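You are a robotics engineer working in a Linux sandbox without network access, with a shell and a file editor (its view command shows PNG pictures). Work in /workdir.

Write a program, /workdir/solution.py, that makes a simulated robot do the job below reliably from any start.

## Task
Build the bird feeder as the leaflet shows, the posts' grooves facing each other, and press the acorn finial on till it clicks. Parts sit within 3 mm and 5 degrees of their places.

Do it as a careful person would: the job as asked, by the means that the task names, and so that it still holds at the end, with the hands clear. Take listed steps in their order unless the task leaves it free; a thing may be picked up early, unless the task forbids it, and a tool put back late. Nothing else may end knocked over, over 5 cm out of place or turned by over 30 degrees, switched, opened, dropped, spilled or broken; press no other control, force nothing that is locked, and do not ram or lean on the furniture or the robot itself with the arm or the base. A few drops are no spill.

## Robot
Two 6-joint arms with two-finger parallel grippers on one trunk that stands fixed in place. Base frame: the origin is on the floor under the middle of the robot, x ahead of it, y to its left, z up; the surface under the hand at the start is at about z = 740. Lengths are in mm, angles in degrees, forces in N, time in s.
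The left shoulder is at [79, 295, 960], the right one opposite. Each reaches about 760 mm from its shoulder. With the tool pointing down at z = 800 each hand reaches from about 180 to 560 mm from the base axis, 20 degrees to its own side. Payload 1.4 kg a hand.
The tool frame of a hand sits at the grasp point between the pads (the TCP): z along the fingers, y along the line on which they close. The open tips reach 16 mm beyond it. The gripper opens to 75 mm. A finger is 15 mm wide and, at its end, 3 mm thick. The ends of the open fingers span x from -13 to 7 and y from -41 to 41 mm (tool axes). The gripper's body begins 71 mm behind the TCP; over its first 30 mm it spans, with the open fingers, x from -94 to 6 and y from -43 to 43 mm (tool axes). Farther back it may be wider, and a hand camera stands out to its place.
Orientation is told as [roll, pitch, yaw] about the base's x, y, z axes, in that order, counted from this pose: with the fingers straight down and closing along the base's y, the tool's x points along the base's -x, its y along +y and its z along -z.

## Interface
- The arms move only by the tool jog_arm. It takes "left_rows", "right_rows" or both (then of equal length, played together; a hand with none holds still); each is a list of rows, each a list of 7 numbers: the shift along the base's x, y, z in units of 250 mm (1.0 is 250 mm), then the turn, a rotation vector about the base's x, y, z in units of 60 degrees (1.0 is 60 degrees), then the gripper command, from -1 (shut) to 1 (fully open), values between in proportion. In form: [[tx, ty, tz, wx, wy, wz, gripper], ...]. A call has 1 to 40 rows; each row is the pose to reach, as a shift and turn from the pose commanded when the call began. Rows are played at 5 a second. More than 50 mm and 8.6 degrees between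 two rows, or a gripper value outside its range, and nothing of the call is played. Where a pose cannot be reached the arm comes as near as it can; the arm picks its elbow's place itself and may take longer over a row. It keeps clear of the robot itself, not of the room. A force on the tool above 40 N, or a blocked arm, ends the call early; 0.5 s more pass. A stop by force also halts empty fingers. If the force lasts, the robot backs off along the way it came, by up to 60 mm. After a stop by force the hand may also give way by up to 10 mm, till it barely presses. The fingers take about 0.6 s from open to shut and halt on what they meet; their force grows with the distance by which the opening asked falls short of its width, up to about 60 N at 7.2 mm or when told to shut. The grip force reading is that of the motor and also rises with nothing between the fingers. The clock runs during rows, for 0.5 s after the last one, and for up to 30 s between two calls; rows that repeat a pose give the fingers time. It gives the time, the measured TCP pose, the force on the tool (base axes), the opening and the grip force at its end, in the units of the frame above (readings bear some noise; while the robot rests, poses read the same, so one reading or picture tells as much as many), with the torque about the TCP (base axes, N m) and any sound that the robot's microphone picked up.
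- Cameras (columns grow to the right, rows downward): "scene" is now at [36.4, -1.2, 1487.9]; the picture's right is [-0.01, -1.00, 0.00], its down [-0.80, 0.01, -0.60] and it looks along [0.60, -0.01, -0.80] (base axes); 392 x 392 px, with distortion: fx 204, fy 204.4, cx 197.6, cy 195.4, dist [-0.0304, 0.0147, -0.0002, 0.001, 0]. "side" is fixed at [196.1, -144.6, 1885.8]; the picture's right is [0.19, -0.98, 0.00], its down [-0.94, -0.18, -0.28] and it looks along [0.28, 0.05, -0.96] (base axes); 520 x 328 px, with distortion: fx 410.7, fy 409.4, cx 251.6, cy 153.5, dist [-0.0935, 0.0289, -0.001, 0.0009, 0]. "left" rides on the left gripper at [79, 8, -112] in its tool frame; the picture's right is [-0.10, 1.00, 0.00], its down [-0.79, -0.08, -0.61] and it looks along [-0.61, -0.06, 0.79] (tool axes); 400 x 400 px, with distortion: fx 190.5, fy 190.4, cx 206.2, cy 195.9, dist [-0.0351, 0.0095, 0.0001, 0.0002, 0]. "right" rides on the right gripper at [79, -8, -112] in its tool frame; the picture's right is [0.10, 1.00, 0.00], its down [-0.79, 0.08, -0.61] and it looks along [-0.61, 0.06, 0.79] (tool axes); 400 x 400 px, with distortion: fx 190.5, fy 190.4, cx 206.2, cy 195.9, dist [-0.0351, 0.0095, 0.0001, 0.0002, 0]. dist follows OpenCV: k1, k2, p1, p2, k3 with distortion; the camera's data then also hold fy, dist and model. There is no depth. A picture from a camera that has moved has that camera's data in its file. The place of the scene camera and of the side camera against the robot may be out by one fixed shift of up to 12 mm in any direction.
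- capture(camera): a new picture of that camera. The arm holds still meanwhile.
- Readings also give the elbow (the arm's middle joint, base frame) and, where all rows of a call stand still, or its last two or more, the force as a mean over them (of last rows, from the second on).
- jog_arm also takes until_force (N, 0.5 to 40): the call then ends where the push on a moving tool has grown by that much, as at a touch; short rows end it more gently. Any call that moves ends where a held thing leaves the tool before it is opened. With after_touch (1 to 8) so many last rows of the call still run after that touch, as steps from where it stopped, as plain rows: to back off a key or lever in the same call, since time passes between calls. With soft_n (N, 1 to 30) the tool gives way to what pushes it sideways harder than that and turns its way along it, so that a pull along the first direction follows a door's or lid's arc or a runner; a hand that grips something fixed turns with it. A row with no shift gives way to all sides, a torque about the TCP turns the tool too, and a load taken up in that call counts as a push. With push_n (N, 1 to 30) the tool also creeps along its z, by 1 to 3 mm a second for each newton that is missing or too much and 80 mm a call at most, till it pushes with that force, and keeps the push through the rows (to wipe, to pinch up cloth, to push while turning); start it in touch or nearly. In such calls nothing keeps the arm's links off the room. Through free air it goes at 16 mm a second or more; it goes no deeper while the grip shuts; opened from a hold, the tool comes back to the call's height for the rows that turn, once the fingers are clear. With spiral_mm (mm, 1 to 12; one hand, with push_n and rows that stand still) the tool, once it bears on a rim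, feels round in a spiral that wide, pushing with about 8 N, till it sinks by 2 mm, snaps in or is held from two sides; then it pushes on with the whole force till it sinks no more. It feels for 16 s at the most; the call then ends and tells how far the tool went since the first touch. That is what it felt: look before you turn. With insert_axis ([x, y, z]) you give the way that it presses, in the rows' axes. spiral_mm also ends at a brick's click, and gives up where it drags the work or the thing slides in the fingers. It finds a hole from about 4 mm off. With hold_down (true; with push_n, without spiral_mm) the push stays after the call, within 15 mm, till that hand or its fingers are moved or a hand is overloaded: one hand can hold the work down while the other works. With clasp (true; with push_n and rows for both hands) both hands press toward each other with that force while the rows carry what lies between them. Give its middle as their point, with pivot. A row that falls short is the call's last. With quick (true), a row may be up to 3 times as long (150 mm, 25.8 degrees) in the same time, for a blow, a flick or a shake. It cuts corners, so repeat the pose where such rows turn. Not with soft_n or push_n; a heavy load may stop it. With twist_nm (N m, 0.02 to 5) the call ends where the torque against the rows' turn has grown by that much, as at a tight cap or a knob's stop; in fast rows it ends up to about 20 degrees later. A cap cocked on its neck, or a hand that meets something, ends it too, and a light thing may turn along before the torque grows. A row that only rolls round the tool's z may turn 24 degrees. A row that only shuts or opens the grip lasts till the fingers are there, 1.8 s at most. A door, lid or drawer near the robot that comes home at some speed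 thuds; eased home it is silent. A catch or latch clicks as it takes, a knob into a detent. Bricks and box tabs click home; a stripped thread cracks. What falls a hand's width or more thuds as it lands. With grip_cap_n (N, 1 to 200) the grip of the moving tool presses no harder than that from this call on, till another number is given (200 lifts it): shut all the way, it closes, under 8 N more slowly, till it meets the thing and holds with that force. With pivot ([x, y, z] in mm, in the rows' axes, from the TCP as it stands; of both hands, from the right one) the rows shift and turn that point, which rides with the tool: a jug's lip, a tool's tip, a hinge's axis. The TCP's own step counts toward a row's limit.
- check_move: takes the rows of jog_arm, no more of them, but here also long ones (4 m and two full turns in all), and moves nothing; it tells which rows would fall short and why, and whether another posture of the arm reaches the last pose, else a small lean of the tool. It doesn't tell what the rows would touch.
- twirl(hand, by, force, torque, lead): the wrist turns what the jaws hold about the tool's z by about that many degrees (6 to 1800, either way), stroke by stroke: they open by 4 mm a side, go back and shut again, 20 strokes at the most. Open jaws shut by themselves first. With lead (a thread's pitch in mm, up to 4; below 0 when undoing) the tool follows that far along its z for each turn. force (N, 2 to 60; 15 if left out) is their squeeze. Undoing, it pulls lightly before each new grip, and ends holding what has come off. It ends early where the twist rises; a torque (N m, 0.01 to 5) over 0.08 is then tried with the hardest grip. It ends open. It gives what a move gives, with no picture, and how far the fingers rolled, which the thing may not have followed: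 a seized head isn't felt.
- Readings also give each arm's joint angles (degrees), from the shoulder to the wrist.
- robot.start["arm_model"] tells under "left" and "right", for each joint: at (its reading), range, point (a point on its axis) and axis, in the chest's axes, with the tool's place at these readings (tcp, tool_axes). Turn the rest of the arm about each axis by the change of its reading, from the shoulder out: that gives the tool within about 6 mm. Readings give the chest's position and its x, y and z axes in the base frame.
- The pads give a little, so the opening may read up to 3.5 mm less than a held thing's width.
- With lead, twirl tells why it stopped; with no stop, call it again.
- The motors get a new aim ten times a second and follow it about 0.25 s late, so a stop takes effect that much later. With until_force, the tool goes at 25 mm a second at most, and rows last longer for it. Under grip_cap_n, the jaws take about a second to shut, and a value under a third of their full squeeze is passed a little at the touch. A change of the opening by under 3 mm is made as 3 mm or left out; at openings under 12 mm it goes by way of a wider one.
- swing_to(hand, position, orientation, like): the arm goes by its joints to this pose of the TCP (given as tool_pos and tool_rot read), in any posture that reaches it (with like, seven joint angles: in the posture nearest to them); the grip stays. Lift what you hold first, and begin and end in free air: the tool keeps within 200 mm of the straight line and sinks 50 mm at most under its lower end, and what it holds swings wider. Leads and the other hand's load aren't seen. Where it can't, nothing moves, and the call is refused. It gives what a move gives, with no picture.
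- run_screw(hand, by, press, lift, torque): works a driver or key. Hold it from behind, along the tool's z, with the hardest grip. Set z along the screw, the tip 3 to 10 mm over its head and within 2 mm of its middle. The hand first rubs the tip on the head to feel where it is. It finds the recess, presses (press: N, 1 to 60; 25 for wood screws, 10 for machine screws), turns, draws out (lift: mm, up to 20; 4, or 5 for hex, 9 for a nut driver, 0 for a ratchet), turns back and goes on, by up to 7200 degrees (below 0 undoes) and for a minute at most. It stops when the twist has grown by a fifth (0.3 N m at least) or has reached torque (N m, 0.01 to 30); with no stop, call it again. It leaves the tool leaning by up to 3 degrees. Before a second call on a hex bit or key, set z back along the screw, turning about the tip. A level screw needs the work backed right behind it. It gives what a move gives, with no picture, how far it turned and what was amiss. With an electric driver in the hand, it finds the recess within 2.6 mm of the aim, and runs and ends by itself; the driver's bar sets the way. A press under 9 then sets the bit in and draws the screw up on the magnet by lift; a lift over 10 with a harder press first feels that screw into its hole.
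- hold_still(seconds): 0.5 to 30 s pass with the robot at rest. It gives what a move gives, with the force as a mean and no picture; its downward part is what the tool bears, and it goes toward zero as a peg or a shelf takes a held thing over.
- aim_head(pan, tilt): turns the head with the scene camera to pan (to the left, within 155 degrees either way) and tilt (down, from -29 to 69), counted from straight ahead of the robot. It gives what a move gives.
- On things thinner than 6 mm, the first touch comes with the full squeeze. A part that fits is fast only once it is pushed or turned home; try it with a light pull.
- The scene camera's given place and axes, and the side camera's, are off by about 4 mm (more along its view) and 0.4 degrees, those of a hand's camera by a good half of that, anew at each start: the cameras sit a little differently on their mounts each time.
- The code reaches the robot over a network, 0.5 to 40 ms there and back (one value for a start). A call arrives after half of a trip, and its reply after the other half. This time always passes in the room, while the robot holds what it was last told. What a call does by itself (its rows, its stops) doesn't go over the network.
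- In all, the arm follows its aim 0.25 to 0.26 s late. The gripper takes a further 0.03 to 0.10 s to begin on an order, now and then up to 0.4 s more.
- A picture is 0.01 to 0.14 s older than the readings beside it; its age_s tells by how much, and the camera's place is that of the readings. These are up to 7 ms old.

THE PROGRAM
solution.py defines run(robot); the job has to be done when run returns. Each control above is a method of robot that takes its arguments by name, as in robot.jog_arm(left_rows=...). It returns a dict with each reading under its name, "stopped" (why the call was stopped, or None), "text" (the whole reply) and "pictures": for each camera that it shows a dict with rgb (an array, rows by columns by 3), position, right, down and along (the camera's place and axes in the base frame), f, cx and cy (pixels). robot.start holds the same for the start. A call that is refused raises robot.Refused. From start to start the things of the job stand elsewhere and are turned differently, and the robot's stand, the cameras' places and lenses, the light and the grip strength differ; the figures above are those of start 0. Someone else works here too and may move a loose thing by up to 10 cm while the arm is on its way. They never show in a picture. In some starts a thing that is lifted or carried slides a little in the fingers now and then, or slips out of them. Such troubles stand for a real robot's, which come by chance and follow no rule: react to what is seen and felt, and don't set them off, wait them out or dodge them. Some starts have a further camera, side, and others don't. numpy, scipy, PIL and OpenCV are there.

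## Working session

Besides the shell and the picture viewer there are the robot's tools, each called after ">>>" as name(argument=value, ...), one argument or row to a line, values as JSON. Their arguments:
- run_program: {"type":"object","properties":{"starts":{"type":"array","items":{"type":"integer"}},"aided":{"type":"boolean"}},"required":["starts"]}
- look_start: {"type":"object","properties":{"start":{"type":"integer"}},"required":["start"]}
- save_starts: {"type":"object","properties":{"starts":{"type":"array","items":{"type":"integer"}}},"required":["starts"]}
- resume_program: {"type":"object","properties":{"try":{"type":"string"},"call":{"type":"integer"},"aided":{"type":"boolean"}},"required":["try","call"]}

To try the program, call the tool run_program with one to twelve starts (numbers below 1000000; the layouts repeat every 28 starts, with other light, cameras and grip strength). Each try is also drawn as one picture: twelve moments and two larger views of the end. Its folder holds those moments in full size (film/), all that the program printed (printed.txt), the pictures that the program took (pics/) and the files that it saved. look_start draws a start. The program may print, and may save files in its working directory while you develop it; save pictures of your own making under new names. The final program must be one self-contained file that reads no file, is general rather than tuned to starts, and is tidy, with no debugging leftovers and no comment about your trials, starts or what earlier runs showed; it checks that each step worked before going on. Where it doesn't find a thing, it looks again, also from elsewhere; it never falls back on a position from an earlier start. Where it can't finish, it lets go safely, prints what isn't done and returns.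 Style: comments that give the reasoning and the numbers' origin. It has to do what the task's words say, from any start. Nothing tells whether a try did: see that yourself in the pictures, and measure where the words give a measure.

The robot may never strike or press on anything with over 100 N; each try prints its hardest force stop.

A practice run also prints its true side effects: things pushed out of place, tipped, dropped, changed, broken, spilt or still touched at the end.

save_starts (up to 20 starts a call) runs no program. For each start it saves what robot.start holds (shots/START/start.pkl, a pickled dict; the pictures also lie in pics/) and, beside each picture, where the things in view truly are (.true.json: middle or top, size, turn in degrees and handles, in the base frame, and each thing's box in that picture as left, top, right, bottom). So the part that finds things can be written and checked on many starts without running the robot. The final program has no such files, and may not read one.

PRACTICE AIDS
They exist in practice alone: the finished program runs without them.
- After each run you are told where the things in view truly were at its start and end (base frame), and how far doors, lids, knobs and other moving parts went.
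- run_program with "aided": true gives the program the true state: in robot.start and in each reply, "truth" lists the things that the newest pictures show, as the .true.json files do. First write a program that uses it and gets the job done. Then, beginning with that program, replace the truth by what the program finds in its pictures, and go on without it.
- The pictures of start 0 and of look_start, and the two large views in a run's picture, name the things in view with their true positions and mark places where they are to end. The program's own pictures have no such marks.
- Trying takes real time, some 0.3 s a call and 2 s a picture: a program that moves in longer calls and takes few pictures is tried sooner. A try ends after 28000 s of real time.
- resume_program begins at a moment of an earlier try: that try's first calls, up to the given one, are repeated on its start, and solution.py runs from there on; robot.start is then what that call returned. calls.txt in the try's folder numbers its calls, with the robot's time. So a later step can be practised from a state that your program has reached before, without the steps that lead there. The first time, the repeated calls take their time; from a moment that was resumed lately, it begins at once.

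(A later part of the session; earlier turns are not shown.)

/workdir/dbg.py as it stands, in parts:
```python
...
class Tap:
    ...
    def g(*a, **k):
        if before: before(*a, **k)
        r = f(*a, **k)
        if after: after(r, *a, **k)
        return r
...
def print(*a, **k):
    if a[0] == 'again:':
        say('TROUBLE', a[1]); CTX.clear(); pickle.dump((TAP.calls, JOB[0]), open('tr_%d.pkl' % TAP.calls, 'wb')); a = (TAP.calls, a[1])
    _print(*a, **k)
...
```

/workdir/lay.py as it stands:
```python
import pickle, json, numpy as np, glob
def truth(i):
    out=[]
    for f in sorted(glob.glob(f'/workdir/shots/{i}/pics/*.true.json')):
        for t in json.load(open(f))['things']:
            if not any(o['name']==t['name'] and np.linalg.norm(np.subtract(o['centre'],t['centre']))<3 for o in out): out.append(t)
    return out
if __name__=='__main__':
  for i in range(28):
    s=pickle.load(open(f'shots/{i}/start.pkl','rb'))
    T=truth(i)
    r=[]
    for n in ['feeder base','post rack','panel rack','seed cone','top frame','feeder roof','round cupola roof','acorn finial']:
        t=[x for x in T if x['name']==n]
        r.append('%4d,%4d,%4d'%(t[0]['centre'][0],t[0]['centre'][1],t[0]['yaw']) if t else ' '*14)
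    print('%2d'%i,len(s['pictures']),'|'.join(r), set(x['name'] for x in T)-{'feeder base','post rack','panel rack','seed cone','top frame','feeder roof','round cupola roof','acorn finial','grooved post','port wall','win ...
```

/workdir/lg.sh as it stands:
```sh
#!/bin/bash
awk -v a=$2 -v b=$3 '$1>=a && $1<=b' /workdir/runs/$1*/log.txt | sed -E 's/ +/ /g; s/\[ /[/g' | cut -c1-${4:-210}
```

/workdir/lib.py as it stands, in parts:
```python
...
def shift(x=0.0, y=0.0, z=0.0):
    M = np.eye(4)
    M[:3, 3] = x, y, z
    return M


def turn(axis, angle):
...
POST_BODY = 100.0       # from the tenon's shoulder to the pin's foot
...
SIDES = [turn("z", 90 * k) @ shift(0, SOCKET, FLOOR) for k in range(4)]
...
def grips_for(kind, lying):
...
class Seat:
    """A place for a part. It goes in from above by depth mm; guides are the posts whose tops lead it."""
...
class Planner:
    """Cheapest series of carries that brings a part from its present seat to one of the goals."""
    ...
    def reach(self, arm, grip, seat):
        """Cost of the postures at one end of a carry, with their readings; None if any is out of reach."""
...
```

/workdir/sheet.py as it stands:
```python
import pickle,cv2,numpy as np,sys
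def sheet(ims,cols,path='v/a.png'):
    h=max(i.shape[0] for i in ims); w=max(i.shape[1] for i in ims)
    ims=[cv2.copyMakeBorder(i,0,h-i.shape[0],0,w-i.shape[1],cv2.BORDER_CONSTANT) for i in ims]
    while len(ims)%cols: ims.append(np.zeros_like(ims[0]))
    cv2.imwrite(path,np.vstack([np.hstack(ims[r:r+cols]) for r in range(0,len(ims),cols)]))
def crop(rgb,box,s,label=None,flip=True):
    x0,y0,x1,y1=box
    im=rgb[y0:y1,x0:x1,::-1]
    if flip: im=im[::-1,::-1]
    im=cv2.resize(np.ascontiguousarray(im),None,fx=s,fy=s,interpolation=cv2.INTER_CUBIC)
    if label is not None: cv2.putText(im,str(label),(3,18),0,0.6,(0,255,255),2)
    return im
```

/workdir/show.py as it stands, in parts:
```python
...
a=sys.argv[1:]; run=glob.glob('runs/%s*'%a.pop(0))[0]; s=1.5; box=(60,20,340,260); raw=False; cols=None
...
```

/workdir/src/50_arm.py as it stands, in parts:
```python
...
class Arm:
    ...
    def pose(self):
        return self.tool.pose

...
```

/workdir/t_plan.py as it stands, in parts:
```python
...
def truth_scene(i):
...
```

```bash
cd /workdir && ./lg.sh 019_start4 113 132; ./lg.sh 019_start22 66 76;  ./lg.sh 019_start3 12 24; python3 show.py 019_start4 33-39 -b 20,20,380,380 -s 1.2
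```

```text
 113 221.3 confirm base True 2179/0.80/0.94/3 
 113 221.3 pic 34 base:1496/0.85/3 roof:312/0.75/4 frame:173/0.97/1 post:157/0.96/0 rel [0. 0. 0.] [0. 0. 0.] F [0.4 -0.3 -0.3] gap 42.4
 113 221.3 confirm post True 306/0.86/0.91/1 rel [-0.2 0. 0. ] [-0.3 -0.3 0.2] F [0.4 -0.3 -0.3] gap 42.4 doubt [0.2, 0.3, 0.1, 0.2, 0.1, 0.5]
 113 221.3 SEATED rel [-0.2 0. 0. ] [-0.3 -0.3 0.2] F [0.4 -0.3 -0.3] gap 42.4
 113 221.3 CHECKPOINT 03
 113 221.3 PICK post left tilt 60 [624.1 156.2 813.4]
 114 225.7 travel l [616.3 197.9 869.7] q [1.8 67.7 35.3 60.3 -58.7 -74.3] err [0.1 -0.5 1.1 -1. -0. 0.4] droop [0. 0. 0.4 -0.4 0. 0. ]
 115 225.7 confirm post rack True 760/0.97/0.98/7 
 115 225.7 pic 35 base:811/0.86/3 post:245/0.91/0 post:234/0.94/0 
 115 225.7 confirm post True 542/0.95/0.98/3 
 116 227.3 line l miss [0.4 1.1 0.6] 
 117 227.3 confirm post rack True 547/0.97/0.97/5 
 117 227.3 pic 36 base:794/0.84/0 post:250/0.96/2 post:237/0.92/1 
 117 227.3 confirm post True 486/0.96/0.97/1 
 118 228.7 line l miss [0.1 0.4 1.4] 
 119 230.2 grip 0 gap 23.4 
 120 232.2 line l miss [-0.7 0.2 3.6] 
 120 232.2 SEAT post [383. -85.9 748. ]
 121 240.5 travel l [378.8 -84.5 879.2] q [-61.9 34.8 97.2 7.2 49.1 39.1] err [0.1 -0. -0.8 0.6 -0.1 -0.1] droop [0. 0. 0.5 -0.4 0. 0. ]
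 122 240.5 confirm base False 2165/0.76/0.95/31 
 122 240.5 TROUBLE the base is not where it was
 123 242.4 line l miss [0. 0.2 2.9] 
 123 242.4 RELOCATE base
 124 248.7 travel l [211.5 514.7 1010.9] q [54.5 6.6 90.9 82.8 -0. 0.3] err [0.1 0.2 -0.4 -0.1 0. 0.1] droop [0. 0. 0.4 -0.3 0. 0. ]
 125 248.7 pic 38 panel:240/0.93/1 post :186/0.98/1 roof:294/0.77/1 frame:307/0.93/0 
 125 248.7 find base True 1.03 [434.9 -38.1 758. ] -2
 126 255.3 travel r [393.4 -91.2 888.2] q [27.1 18.8 105.5 31.8 16.5 32.4] err [-0.1 0.1 -0.5 0.2 -0.1 0.1] droop [0. 0. -0. 0. 0. 0.]
 127 255.3 pic 39 panel:222/0.91/1 pane:188/0.70/0 post:140/0.92/1 
 127 255.3 find base True 1.10 [435.3 -38.2 758. ] -2
 127 255.3 SEAT post [383.2 -86.1 748. ]
 128 262.2 !! None ["left hand out of reach, approached as far as the arm can: row 20 (row 20: the arm would meet the robot's body; short by 13.0 mm and 3.0 degrees)"]
 129 265.0 !! None ['left hand out of reach, approached as far as the arm can: row 1 (row 1: joint 4 at its end (1 is at the shoulder); short by 19.0 mm and 5.0 degrees)']
 129 265.0 TROUBLE no free path for the left arm
 129 265.0 SEAT post [383.2 -86.1 748. ]
 129 265.0 TROUBLE no free path for the left arm
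 129 265.0 SEAT post [383.2 -86.1 748. ]
 129 265.0 TROUBLE no free path for the left arm
 129 265.0 SEAT post [383.2 -86.1 748. ]
 129 265.0 TROUBLE no free path for the left arm
 129 265.0 SEAT post [383.2 -86.1 748. ]
 130 274.5 !! None ['left hand out of reach, approached as far as the arm can: row 1 (row 1: joint 4 at its end (1 is at the shoulder); short by 27.0 mm and 8.0 degrees)']
 130 274.5 TROUBLE no free path for the left arm
 130 274.5 SEAT post [383.2 -86.1 748. ]
 131 279.4 !! None ['left hand out of reach, approached as far as the arm can: row 1 (row 1: joint 4 at its end (1 is at the shoulder); short by 30.0 mm and 8.0 degrees)']
 132 282.7 !! None ['left hand out of reach, approached as far as the arm can: row 1 (row 1: joint 4 at its end (1 is at the shoulder); short by 30.0 mm and 8.0 degrees)']
 132 282.7 TROUBLE no free path for the left arm
 66 128.7 stroke True corner [0.3 -0.6 -15.8] rel [0.3 -0.6 0.2] [-0.1 -0.2 -0.1] F [-1.7 0. 3.4] gap 23.4
 66 128.7 LOWER post True
 67 130.2 grip 42.0 gap 42.5 rel [0. 0. 0.] [0. 0. 0.] F [0.8 -0.8 -0.4] gap 42.5
 68 131.8 line l miss [1.4 -0.8 2.4] rel [0. 0. 0.] [0. 0. 0.] F [1.6 -0.9 -0.1] gap 42.5 
 69 131.8 confirm base True 2010/0.88/0.92/4 
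 69 131.8 pic 20 base:1371/0.88/3 post :454/1.00/0 roof:479/0.85/1 post:557/0.74/2 cupol:210/0.97/0 rel [0. 0. 0.] [0. 0. 0.] F [1.6 -0.9 -0.1] gap 42.5
 69 131.8 confirm post True 440/0.91/0.96/0 rel [0. 0. -0.] [0.1 -0. -0.1] F [1.6 -0.9 -0.1] gap 42.5 doubt [0.3, 0.2, 0.1, 0.1, 0.2, 0.4]
 69 131.8 SEATED rel [0. 0. -0.] [0.1 -0. -0.1] F [1.6 -0.9 -0.1] gap 42.5
 69 131.8 PICK post right tilt 30 [524.2 1.6 811.5]
 70 138.4 travel l [217. 499.6 1015.2] q [54.5 6.2 91. 83. -0.1 0.2] err [0.1 0.7 -0.5 -0.3 0.1 0.2] droop [0. 0. 0. 0. 0. 0.]
 71 144.9 travel r [499.7 -70. 875.7] q [13.9 33.2 99.6 12.5 54.1 45.1] err [-0.4 -0.1 -0.9 0.8 0.3 0.5] droop [0. 0. -0.1 0.2 0. -0. ]
 72 144.9 confirm base True 2173/0.66/0.91/3 
 72 144.9 pic 21 base:1280/0.71/3 panel:255/0.77/1 post:208/0.97/0 cone:228/0.86/2 pane:152/0.92/0 
 72 144.9 confirm post False 553/0.39/0.97/1 
 72 144.9 TROUBLE the post is not where it was
 73 147.1 line r miss [-0.9 -0.3 1.7] 
 73 147.1 TROUBLE lost
 73 147.1 PICK post right tilt 35 [524.2 1.6 811.5]
 74 152.3 travel r [497.9 12.7 880.4] q [40.9 52.2 53.4 57.9 -28.8 -62. ] err [-0. -0.9 1.3 -1.2 -0. 0.1] droop [0. 0. 0.5 -0.4 0. -0. ]
 75 152.3 confirm base True 2104/0.81/0.89/5 
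 75 152.3 pic 22 base:1579/0.84/3 post :456/0.96/1 roof:405/0.69/1 post:567/0.63/1 cupol:187/0.96/0 
 75 152.3 confirm post True 301/0.75/0.95/1 
 76 154.1 line r miss [0.4 0.7 4.9] 
 12 30.9 pic 4 base:1422/0.89/6 post :271/0.97/1 roof:193/0.71/2 frame:565/0.98/1 cone:239/0.93/4 post:512/0.95/5 pane:220/0.79/8 
 12 30.9 CHECKPOINT 00
 12 30.9 PICK cone right tilt 20 [337. -46.6 758. ]
 13 36.4 travel l [203.7 517.8 1011.6] q [54.7 6.8 90.7 82.9 0.1 0.4] err [-0.1 0.1 -0.1 -0.2 -0.1 0.1] droop [0. 0. 0. 0. 0. -0.1]
 14 42.5 travel r [332.9 -79.9 853.2] q [29.8 16.1 116.6 36.7 27.9 65.6] err [0.1 -0.1 -0.5 0.2 -0.1 -0.1] droop [0. 0. 0. 0. 0. 0.]
 15 42.5 pic 5 base:1142/0.85/2 post :185/0.80/0 post:376/0.89/2 
 15 42.5 confirm cone True 202/0.87/0.80/1 
 16 46.2 travel r [321.1 -61.3 797.2] q [40.5 22.2 123.1 15.7 0.6 -0.2] err [0. -0.4 -0.4 0.2 -0. 0. ] droop [0. 0. 0. 0. 0. 0.]
 17 46.2 pic 6 base:523/0.86/2 
 17 46.2 confirm cone False 229/0.02/0.00/0 
 17 46.2 TROUBLE the cone is not where it was
 18 48.1 line r miss [-0.5 -0.1 -1.5] 
 18 48.1 RELOCATE cone
 19 52.3 travel r [210.6 -497.5 1010.9] q [-54.4 6.5 90.7 82.3 -0.3 -0.9] err [-0.2 0.3 -0.2 0.4 0.3 0.4] droop [0. 0. 0. 0. 0. 0.]
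 20 52.3 pic 7 panel:171/0.86/0 base:391/0.61/0 roof:260/0.66/1 frame:259/0.70/1 
 20 52.3 find cone True 0.82 [358.1 -120. 758. ] -0
 21 58.2 travel r [344.4 -144.6 847.3] q [19.4 9.8 126.7 28.2 25.8 54.8] err [-0. -0.4 -0.3 0.3 0.1 0.3] droop [0. 0. 0. 0. 0. 0.]
 22 58.2 pic 8 base:1144/0.88/1 
 22 58.2 find cone True 1.15 [356.8 -119.9 758. ] 1
 22 58.2 PICK cone right tilt 20 [356.8 -119.9 758. ]
 23 62.1 travel r [336.4 -127.9 797.5] q [30.2 17.9 129.4 13.9 -2.9 -10.3] err [-0. -0.4 -0.2 -0.1 -0.1 -0. ] droop [0. 0. 0. 0. 0. 0.]
 24 62.1 pic 9 base:263/0.85/1 panel:185/1.00/1 frame:437/0.99/2 pane:171/0.50/1 pane:202/0.73/2 
 24 62.1 confirm cone True 231/0.90/0.73/2 
```

View /workdir/v/a.png

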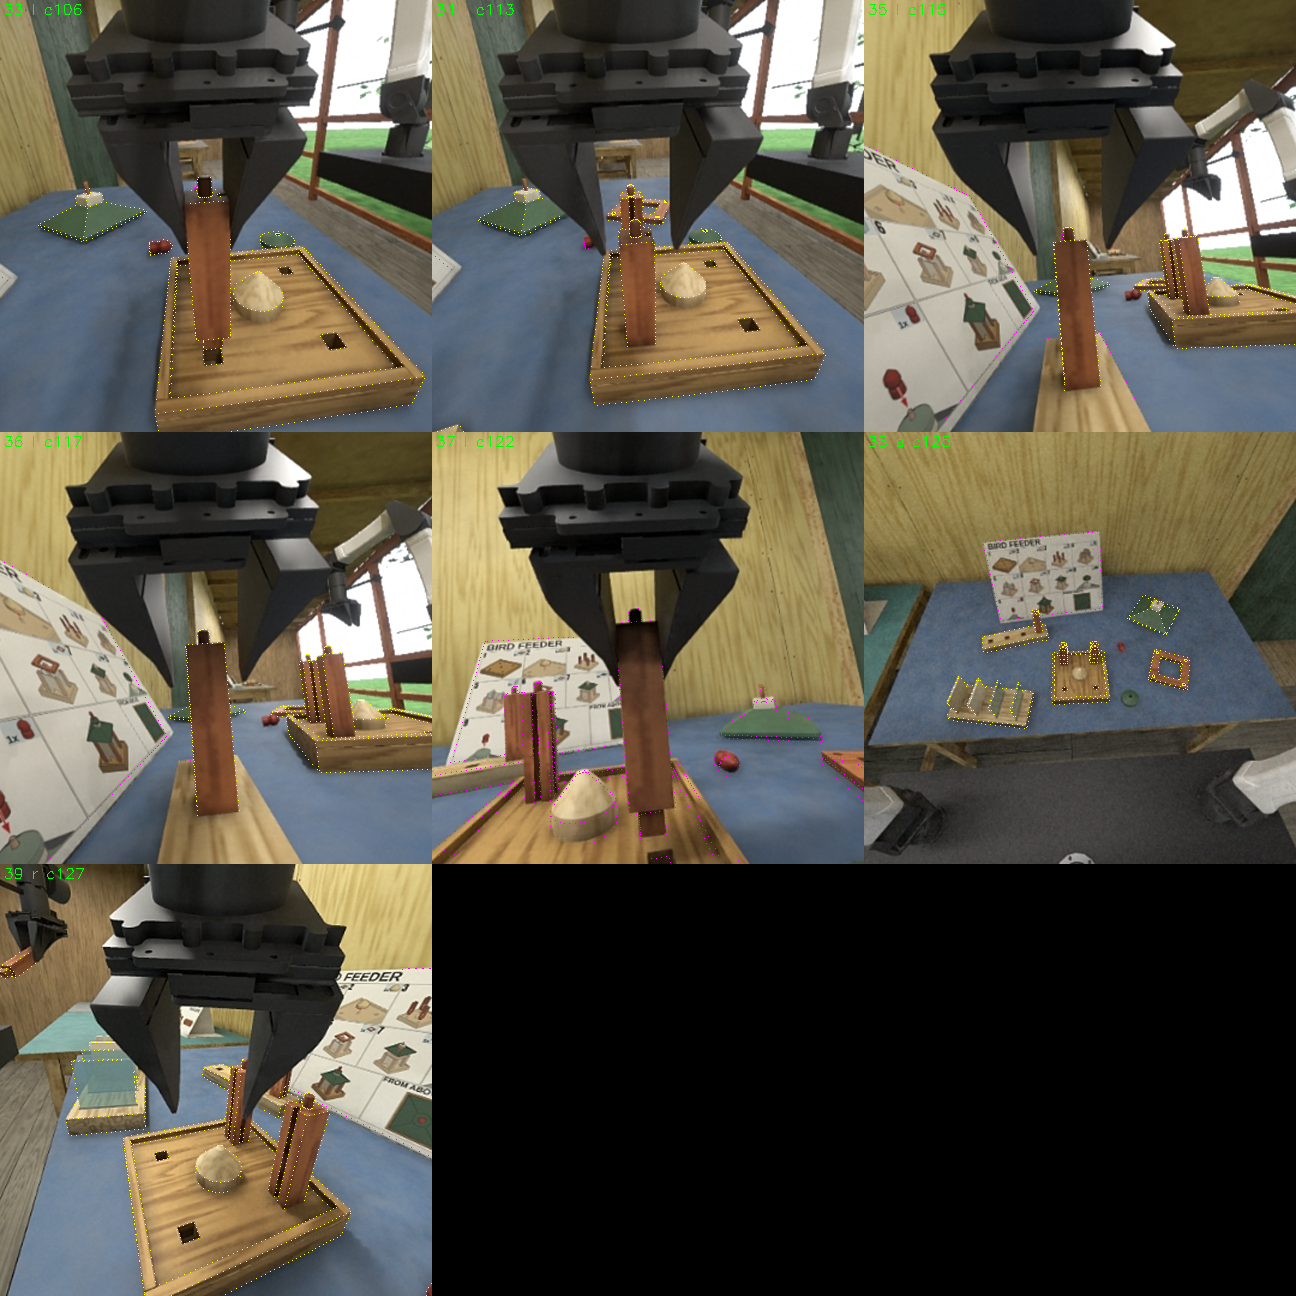

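```bash
cd /workdir && python3 show.py 019_start22 21 -b 100,20,300,240 -s 3 && cp v/a.png v/b.png && python3 show.py 019_start22 21 -b 100,20,300,240 -s 3 -r && python3 -c "
import cv2,numpy as np
cv2.imwrite('v/a.png',np.hstack([cv2.imread('v/b.png'),cv2.imread('v/a.png')]))"; cat t_plan.py t_scene.py
```

```text
from t_scene import *
def truth_scene(i):
    st=pickle.load(open(f'shots/{i}/start.pkl','rb')); job=Job(Fake(st)); sc=job.scene; v=sc.look(); T=truth(i)
    sc.find(v,sc.leaflet,(850,0),200)
    if not sc.leaflet.found: sc.leaflet.put(None,shift(880,0,740),np.zeros(6)); sc.leaflet.found=True
    for th in sc.loose[1:]:
        tr=[t for t in T if NAMES[t['name']]==th.kind]
        if tr:
            t=tr[0]; c=t['centre']
            th.put(None,shift(c[0],c[1],740)@turn('z',t['yaw'])@(LYING_ACORN if th.kind=='acorn' else np.eye(4)),np.zeros(6))
        else:
            if not sc.find(v,th): print('no rack')
    for t in sc.things[1:]: t.found=True
    return job
def show(legs): return '+'.join('%s%d'%(a.name[0],angle_between(g.pose[:3,2],-UP)) if a else '-' for c,a,g,s in legs)
def one(i):
    job=truth_scene(i); sc=job.scene; t0=time.time(); out=[]
    for _ in range(12):
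        part,goals=job.next_part()
        c,legs=Planner(sc,part).journey(goals,job.stops(part))
        out.append('%s %.0f %s'%(part.kind[:2],c,show(legs)))
        seat=legs[-1][3] or goals[0]; part.put(seat.parent,seat.local,np.zeros(6)); part.seat=seat; part.fitted=True
    part,goals=job.next_part(); c,legs=Planner(sc,part).journey(goals,job.stops(part)); out.append('%s %.0f %s'%(part.kind[:2],c,show(legs)))
    return '%d %.0fs %s'%(i,time.time()-t0,' | '.join(out))
if __name__=='__main__':
    import multiprocessing as mp
    for r in mp.Pool().imap(one,[int(a) for a in sys.argv[1:]] or range(28)): print(r,flush=True)
import pickle,time,sys
from lib import *
from lay import truth
from sheet import *
np.set_printoptions(precision=2,suppress=True,linewidth=170)
NAMES={'feeder base':'base','post rack':'post rack','panel rack':'panel rack','seed cone':'cone','top frame':'frame','feeder roof':'roof','round cupola roof':'cupola','acorn finial':'acorn','grooved post':'post','port wall':'wall','window pane':'pane'}
class Fake:
    def __init__(s,start): s.start=start; s.pics=start['pictures']
    def capture(s,camera): return {'pictures':{camera:s.pics[camera]}}
def draw(sc,view,rgb,scale=2,box=None,things=None):
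    im=cv2.resize(np.ascontiguousarray(rgb[...,::-1]),None,fx=scale,fy=scale,interpolation=cv2.INTER_CUBIC)
    for t in things or sc.things:
        if not t.found: continue
        o=Outline(view.picture,view.camera.pose,[(t.shape,t.pose)],*sc.blockers(view.camera,[t]),spacing=2)
        if o.length:
            for p in o.pixels: cv2.circle(im,tuple(((p+.5)*scale-.5).round().astype(int)),0,(0,255,255) if t in view.seen else (255,0,255),-1)
    if box: im=im[box[1]*scale:box[3]*scale,box[0]*scale:box[2]*scale]
    return im
if __name__=='__main__':
  ims=[]
  for i in map(int,sys.argv[1:]):
    st=pickle.load(open(f'shots/{i}/start.pkl','rb')); sc=Scene(Fake(st)); v=sc.look(); t0=time.time(); out=[]
    T=truth(i)
    for th in sc.loose:
        ok=sc.find(v,th); tr=[t for t in T if NAMES[t['name']]==th.kind]
        if not ok: out.append(th.kind+' --'); continue
        e=np.linalg.norm(th.middle[:2]-tr[0]['centre'][:2]) if tr else -1
        sym=SYMMETRY.get(th.kind) or 360
        ey=(heading(th.pose)-tr[0]['yaw']+sym/2)%sym-sym/2 if tr and SYMMETRY.get(th.kind) else 0
        out.append('%s %.2f %d/%d'%(th.kind,th.merit,e,ey))
    print(i,'%.1fs'%(time.time()-t0),' | '.join(out))
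    ims.append(draw(sc,v,st['pictures']['scene']['rgb'],2,(70,80,350,290)))
  sheet(ims,3)
```

View /workdir/v/a.png

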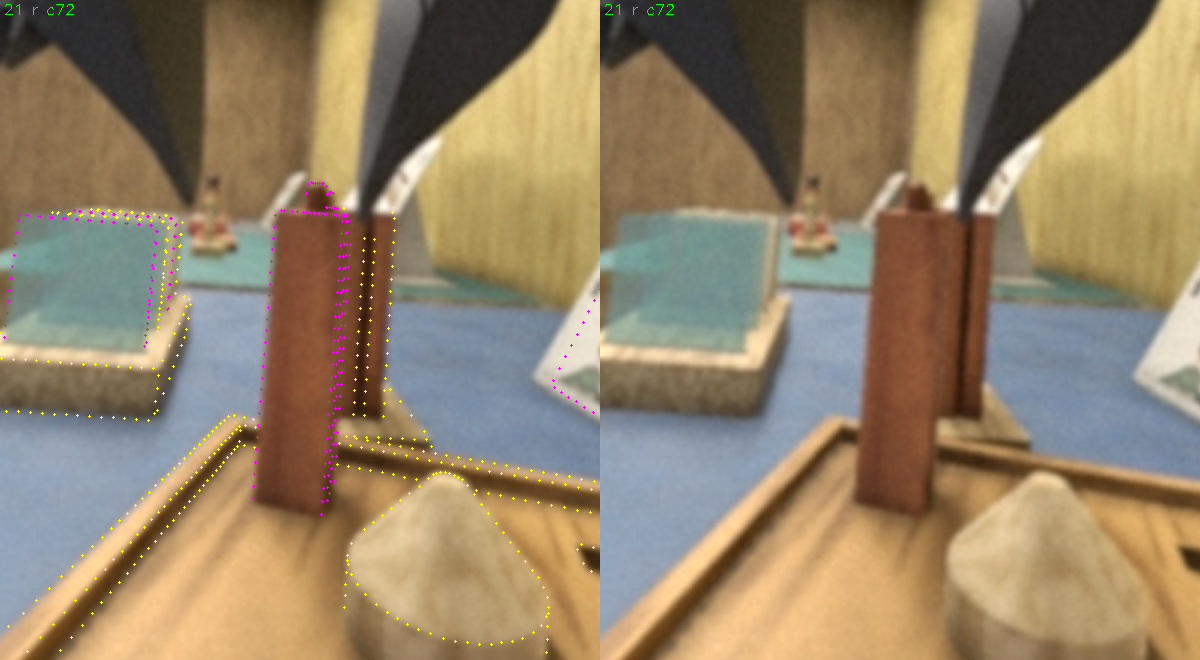

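```bash
cd /workdir && cat > t4.py <<'E'
from t_plan import *
job=truth_scene(0); sc=job.scene
def parts(pose):
    pl=Planner(sc,sc.panels[0]); G=[g for g in grips_for('wall',False) if not g.cost]
    out=[]
    for side in SIDES:
        s=Seat(None,pose@side,POST_BODY); out.append(min((pl.reach(sc.left,g,s) or (9.,))[0] for g in G))
    top=[]
    for kind,z,d,step in(('roof',128,8,360),('cupola',194,28,360)):
        s=Seat(None,pose@shift(z=z),d); top.append(min((pl.reach(sc.right,g,s) or (9.,))[0] for g in grips_for(kind,False)))
    return out,top
t=time.time()
for yaw in(0,22,45,67):
    print('yaw',yaw,'y=',list(range(-120,121,40)))
    for x in range(380,621,40):
        print(x,'  '.join('%.1f/%.1f'%(max(o),max(tp)) for o,tp in(parts(shift(x,y,740)@turn('z',yaw)) for y in range(-120,121,40))))
print(time.time()-t)
E
python3 t4.py; python3 - <<'E'
from lay import truth
for i in range(28):
    T=truth(i); g=lambda n:[t for t in T if t['name']==n]
    print(i,' '.join('%s(%d,%d)'%(n.split()[-1][:4] if 'cup' not in n else 'cup',*g(n)[0]['centre'][:2]) for n in('feeder base','acorn finial','round cupola roof','top frame','panel rack') if g(n)),'yaw %d'%(g('feeder base')[0]['yaw']%90))
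E
```

```text
0 base(483,-33) fini(623,-171) cup(420,-267) fram(487,-485) rack(374,230) yaw 89
1 base(420,-60) fini(620,3) cup(613,-87) fram(400,-289) rack(350,260) yaw 89
2 base(376,-16) fini(527,27) cup(403,-232) fram(326,-362) rack(285,270) yaw 26
3 base(519,-35) fini(469,-356) cup(531,-223) fram(345,-335) rack(440,225) yaw 89
4 base(446,-40) fini(592,-41) cup(361,-196) fram(459,-355) rack(360,238) yaw 89
5 base(409,-7) fini(566,-273) cup(604,-55) fram(347,-341) rack(459,316) yaw 28
6 base(345,-49) fini(526,-240) cup(328,-282) fram(357,-432) rack(381,218) yaw 3
7 base(455,-34) fini(292,61) cup(516,-296) fram(307,-393) rack(349,250) yaw 0
8 base(513,-50) fini(562,-284) cup(335,-222) fram(435,-374) rack(374,204) yaw 15
9 base(402,-53) fini(330,-211) cup(515,-199) fram(354,-439) rack(386,194) yaw 2
10 base(318,13) fini(422,-134) cup(581,-114) fram(309,-399) rack(281,264) yaw 81
11 base(417,92) fini(348,-82) cup(632,-50) fram(403,-225) rack(385,321) yaw 0
12 base(427,-13) fini(413,-249) cup(643,-74) fram(370,-383) rack(442,233) yaw 81
13 base(420,55) fini(236,138) cup(216,-61) fram(291,-259) rack(366,290) yaw 86
14 base(492,-34) fini(582,-202) cup(321,-76) fram(429,-253) rack(398,213) yaw 76
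15 base(598,14) fini(596,-243) cup(514,-198) fram(423,-381) rack(416,341) yaw 39
16 base(499,26) fini(456,-231) cup(350,-164) fram(389,-362) rack(472,362) yaw 17
17 base(485,-4) fini(471,-160) cup(329,19) fram(357,-291) rack(376,228) yaw 0
18 base(457,-24) fini(343,-242) cup(550,-214) fram(347,-396) rack(407,242) yaw 23
19 base(400,-40) fini(322,-197) cup(610,-65) fram(385,-416) rack(402,235) yaw 76
20 base(477,-29) fini(456,-202) cup(283,21) fram(427,-429) rack(306,236) yaw 8
21 base(485,-59) fini(343,-156) cup(310,-257) fram(272,-392) rack(338,251) yaw 78
22 base(559,-67) fini(391,-117) cup(457,-235) fram(420,-390) rack(409,252) yaw 86
23 base(376,0) fini(639,-67) cup(538,57) fram(319,-384) rack(395,290) yaw 20
24 base(446,-119) fini(272,-222) cup(459,-290) fram(344,-513) rack(354,203) yaw 19
25 base(496,89) fini(350,43) cup(392,-153) fram(442,-285) rack(380,332) yaw 3
26 base(453,-42) fini(471,-205) cup(258,-255) fram(286,-404) rack(298,222) yaw 18
27 base(490,-89) fini(717,-121) cup(439,-252) fram(423,-468) rack(482,184) yaw 12Traceback (most recent call last):
  File "/workdir/t4.py", line 2, in <module>
    job=truth_scene(0); sc=job.scene
  File "/workdir/t_plan.py", line 4, in truth_scene
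    sc.find(v,sc.leaflet,(850,0),200)
    ~~~~~~~^^^^^^^^^^^^^^^^^^^^^^^^^^
  File "/workdir/lib.py", line 1351, in find
    steps = pitch * np.arange(-(reach // pitch) - 1, reach // pitch + 2)
                                ~~~~~~^^~~~~~~
TypeError: unsupported operand type(s) for //: 'NoneType' and 'int'
```

```bash
cd /workdir && sed -i 's/sc.find(v,sc.leaflet,(850,0),200)/sc.find(v,sc.leaflet)/' t_plan.py && python3 t4.py
```

```text
yaw 0 y= [-120, -80, -40, 0, 40, 80, 120]
380 1.8/0.5  1.3/0.6  1.0/0.6  0.9/0.7  0.9/0.7  0.9/0.7  0.8/0.8
420 2.0/0.6  1.4/0.6  1.1/0.6  1.1/0.7  1.1/0.8  1.1/0.9  0.9/1.0
460 2.1/0.6  1.8/0.7  1.6/0.7  1.4/0.7  1.5/0.8  1.5/1.0  1.6/1.3
500 2.6/0.7  2.4/0.7  2.2/0.7  2.1/0.8  2.1/0.9  2.2/1.2  2.6/1.6
540 9.0/0.7  4.3/0.7  3.0/0.7  3.1/0.9  3.3/1.1  3.5/1.4  9.0/1.8
580 9.0/0.7  9.0/0.8  9.0/0.9  9.0/1.1  9.0/1.4  9.0/9.0  9.0/9.0
620 9.0/0.9  9.0/1.0  9.0/1.1  9.0/1.5  9.0/9.0  9.0/9.0  9.0/9.0
yaw 22 y= [-120, -80, -40, 0, 40, 80, 120]
380 9.0/0.5  9.0/0.6  2.7/0.6  1.5/0.6  0.9/0.7  0.9/0.7  0.8/0.7
420 9.0/0.5  9.0/0.6  2.6/0.6  1.7/0.6  1.2/0.7  1.0/0.7  0.8/0.8
460 9.0/0.6  9.0/0.6  2.8/0.6  1.8/0.7  1.4/0.7  1.1/0.7  0.9/0.9
500 9.0/0.6  9.0/0.6  3.2/0.7  2.2/0.7  1.5/0.8  1.2/0.9  1.0/1.0
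540 9.0/0.7  9.0/0.7  9.0/0.7  2.6/0.8  1.9/1.0  1.5/1.0  1.3/1.5
580 9.0/0.7  9.0/0.8  9.0/0.9  2.9/1.0  2.3/1.1  1.8/9.0  1.9/9.0
620 9.0/0.9  9.0/1.0  9.0/1.1  9.0/1.4  2.7/9.0  2.5/9.0  2.6/9.0
yaw 45 y= [-120, -80, -40, 0, 40, 80, 120]
380 9.0/0.5  9.0/0.6  9.0/0.5  9.0/0.6  9.0/0.6  1.9/0.6  1.1/0.7
420 9.0/0.6  9.0/0.6  9.0/0.6  9.0/0.6  9.0/0.6  9.0/0.7  1.3/0.7
460 9.0/0.6  9.0/0.6  9.0/0.6  9.0/0.6  9.0/0.7  9.0/0.7  2.1/0.9
500 9.0/0.7  9.0/0.7  9.0/0.7  9.0/0.7  9.0/0.8  9.0/0.9  2.5/1.0
540 9.0/0.7  9.0/0.7  9.0/0.7  9.0/0.8  9.0/1.0  9.0/1.0  3.1/1.6
580 9.0/0.7  9.0/0.8  9.0/0.9  9.0/1.0  9.0/1.1  9.0/9.0  9.0/9.0
620 9.0/1.0  9.0/1.0  9.0/1.1  9.0/1.4  9.0/9.0  9.0/9.0  9.0/9.0
yaw 67 y= [-120, -80, -40, 0, 40, 80, 120]
380 2.6/0.5  2.2/0.6  2.2/0.6  2.2/0.6  1.9/0.6  1.7/0.7  1.7/0.7
420 9.0/0.6  4.4/0.6  9.0/0.7  9.0/0.7  9.0/0.7  9.0/0.7  9.0/0.7
460 9.0/0.7  9.0/0.6  9.0/0.7  9.0/0.7  9.0/0.7  9.0/0.7  9.0/0.9
500 9.0/0.7  9.0/0.7  9.0/0.7  9.0/0.8  9.0/0.8  9.0/0.9  9.0/1.1
540 9.0/0.8  9.0/0.9  9.0/0.9  9.0/1.0  9.0/1.1  9.0/1.2  9.0/1.6
580 9.0/1.0  9.0/1.2  9.0/1.2  9.0/1.3  9.0/1.4  9.0/9.0  9.0/9.0
620 9.0/1.3  9.0/1.6  9.0/1.6  9.0/1.7  9.0/9.0  9.0/9.0  9.0/9.0
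6.602219581604004
```

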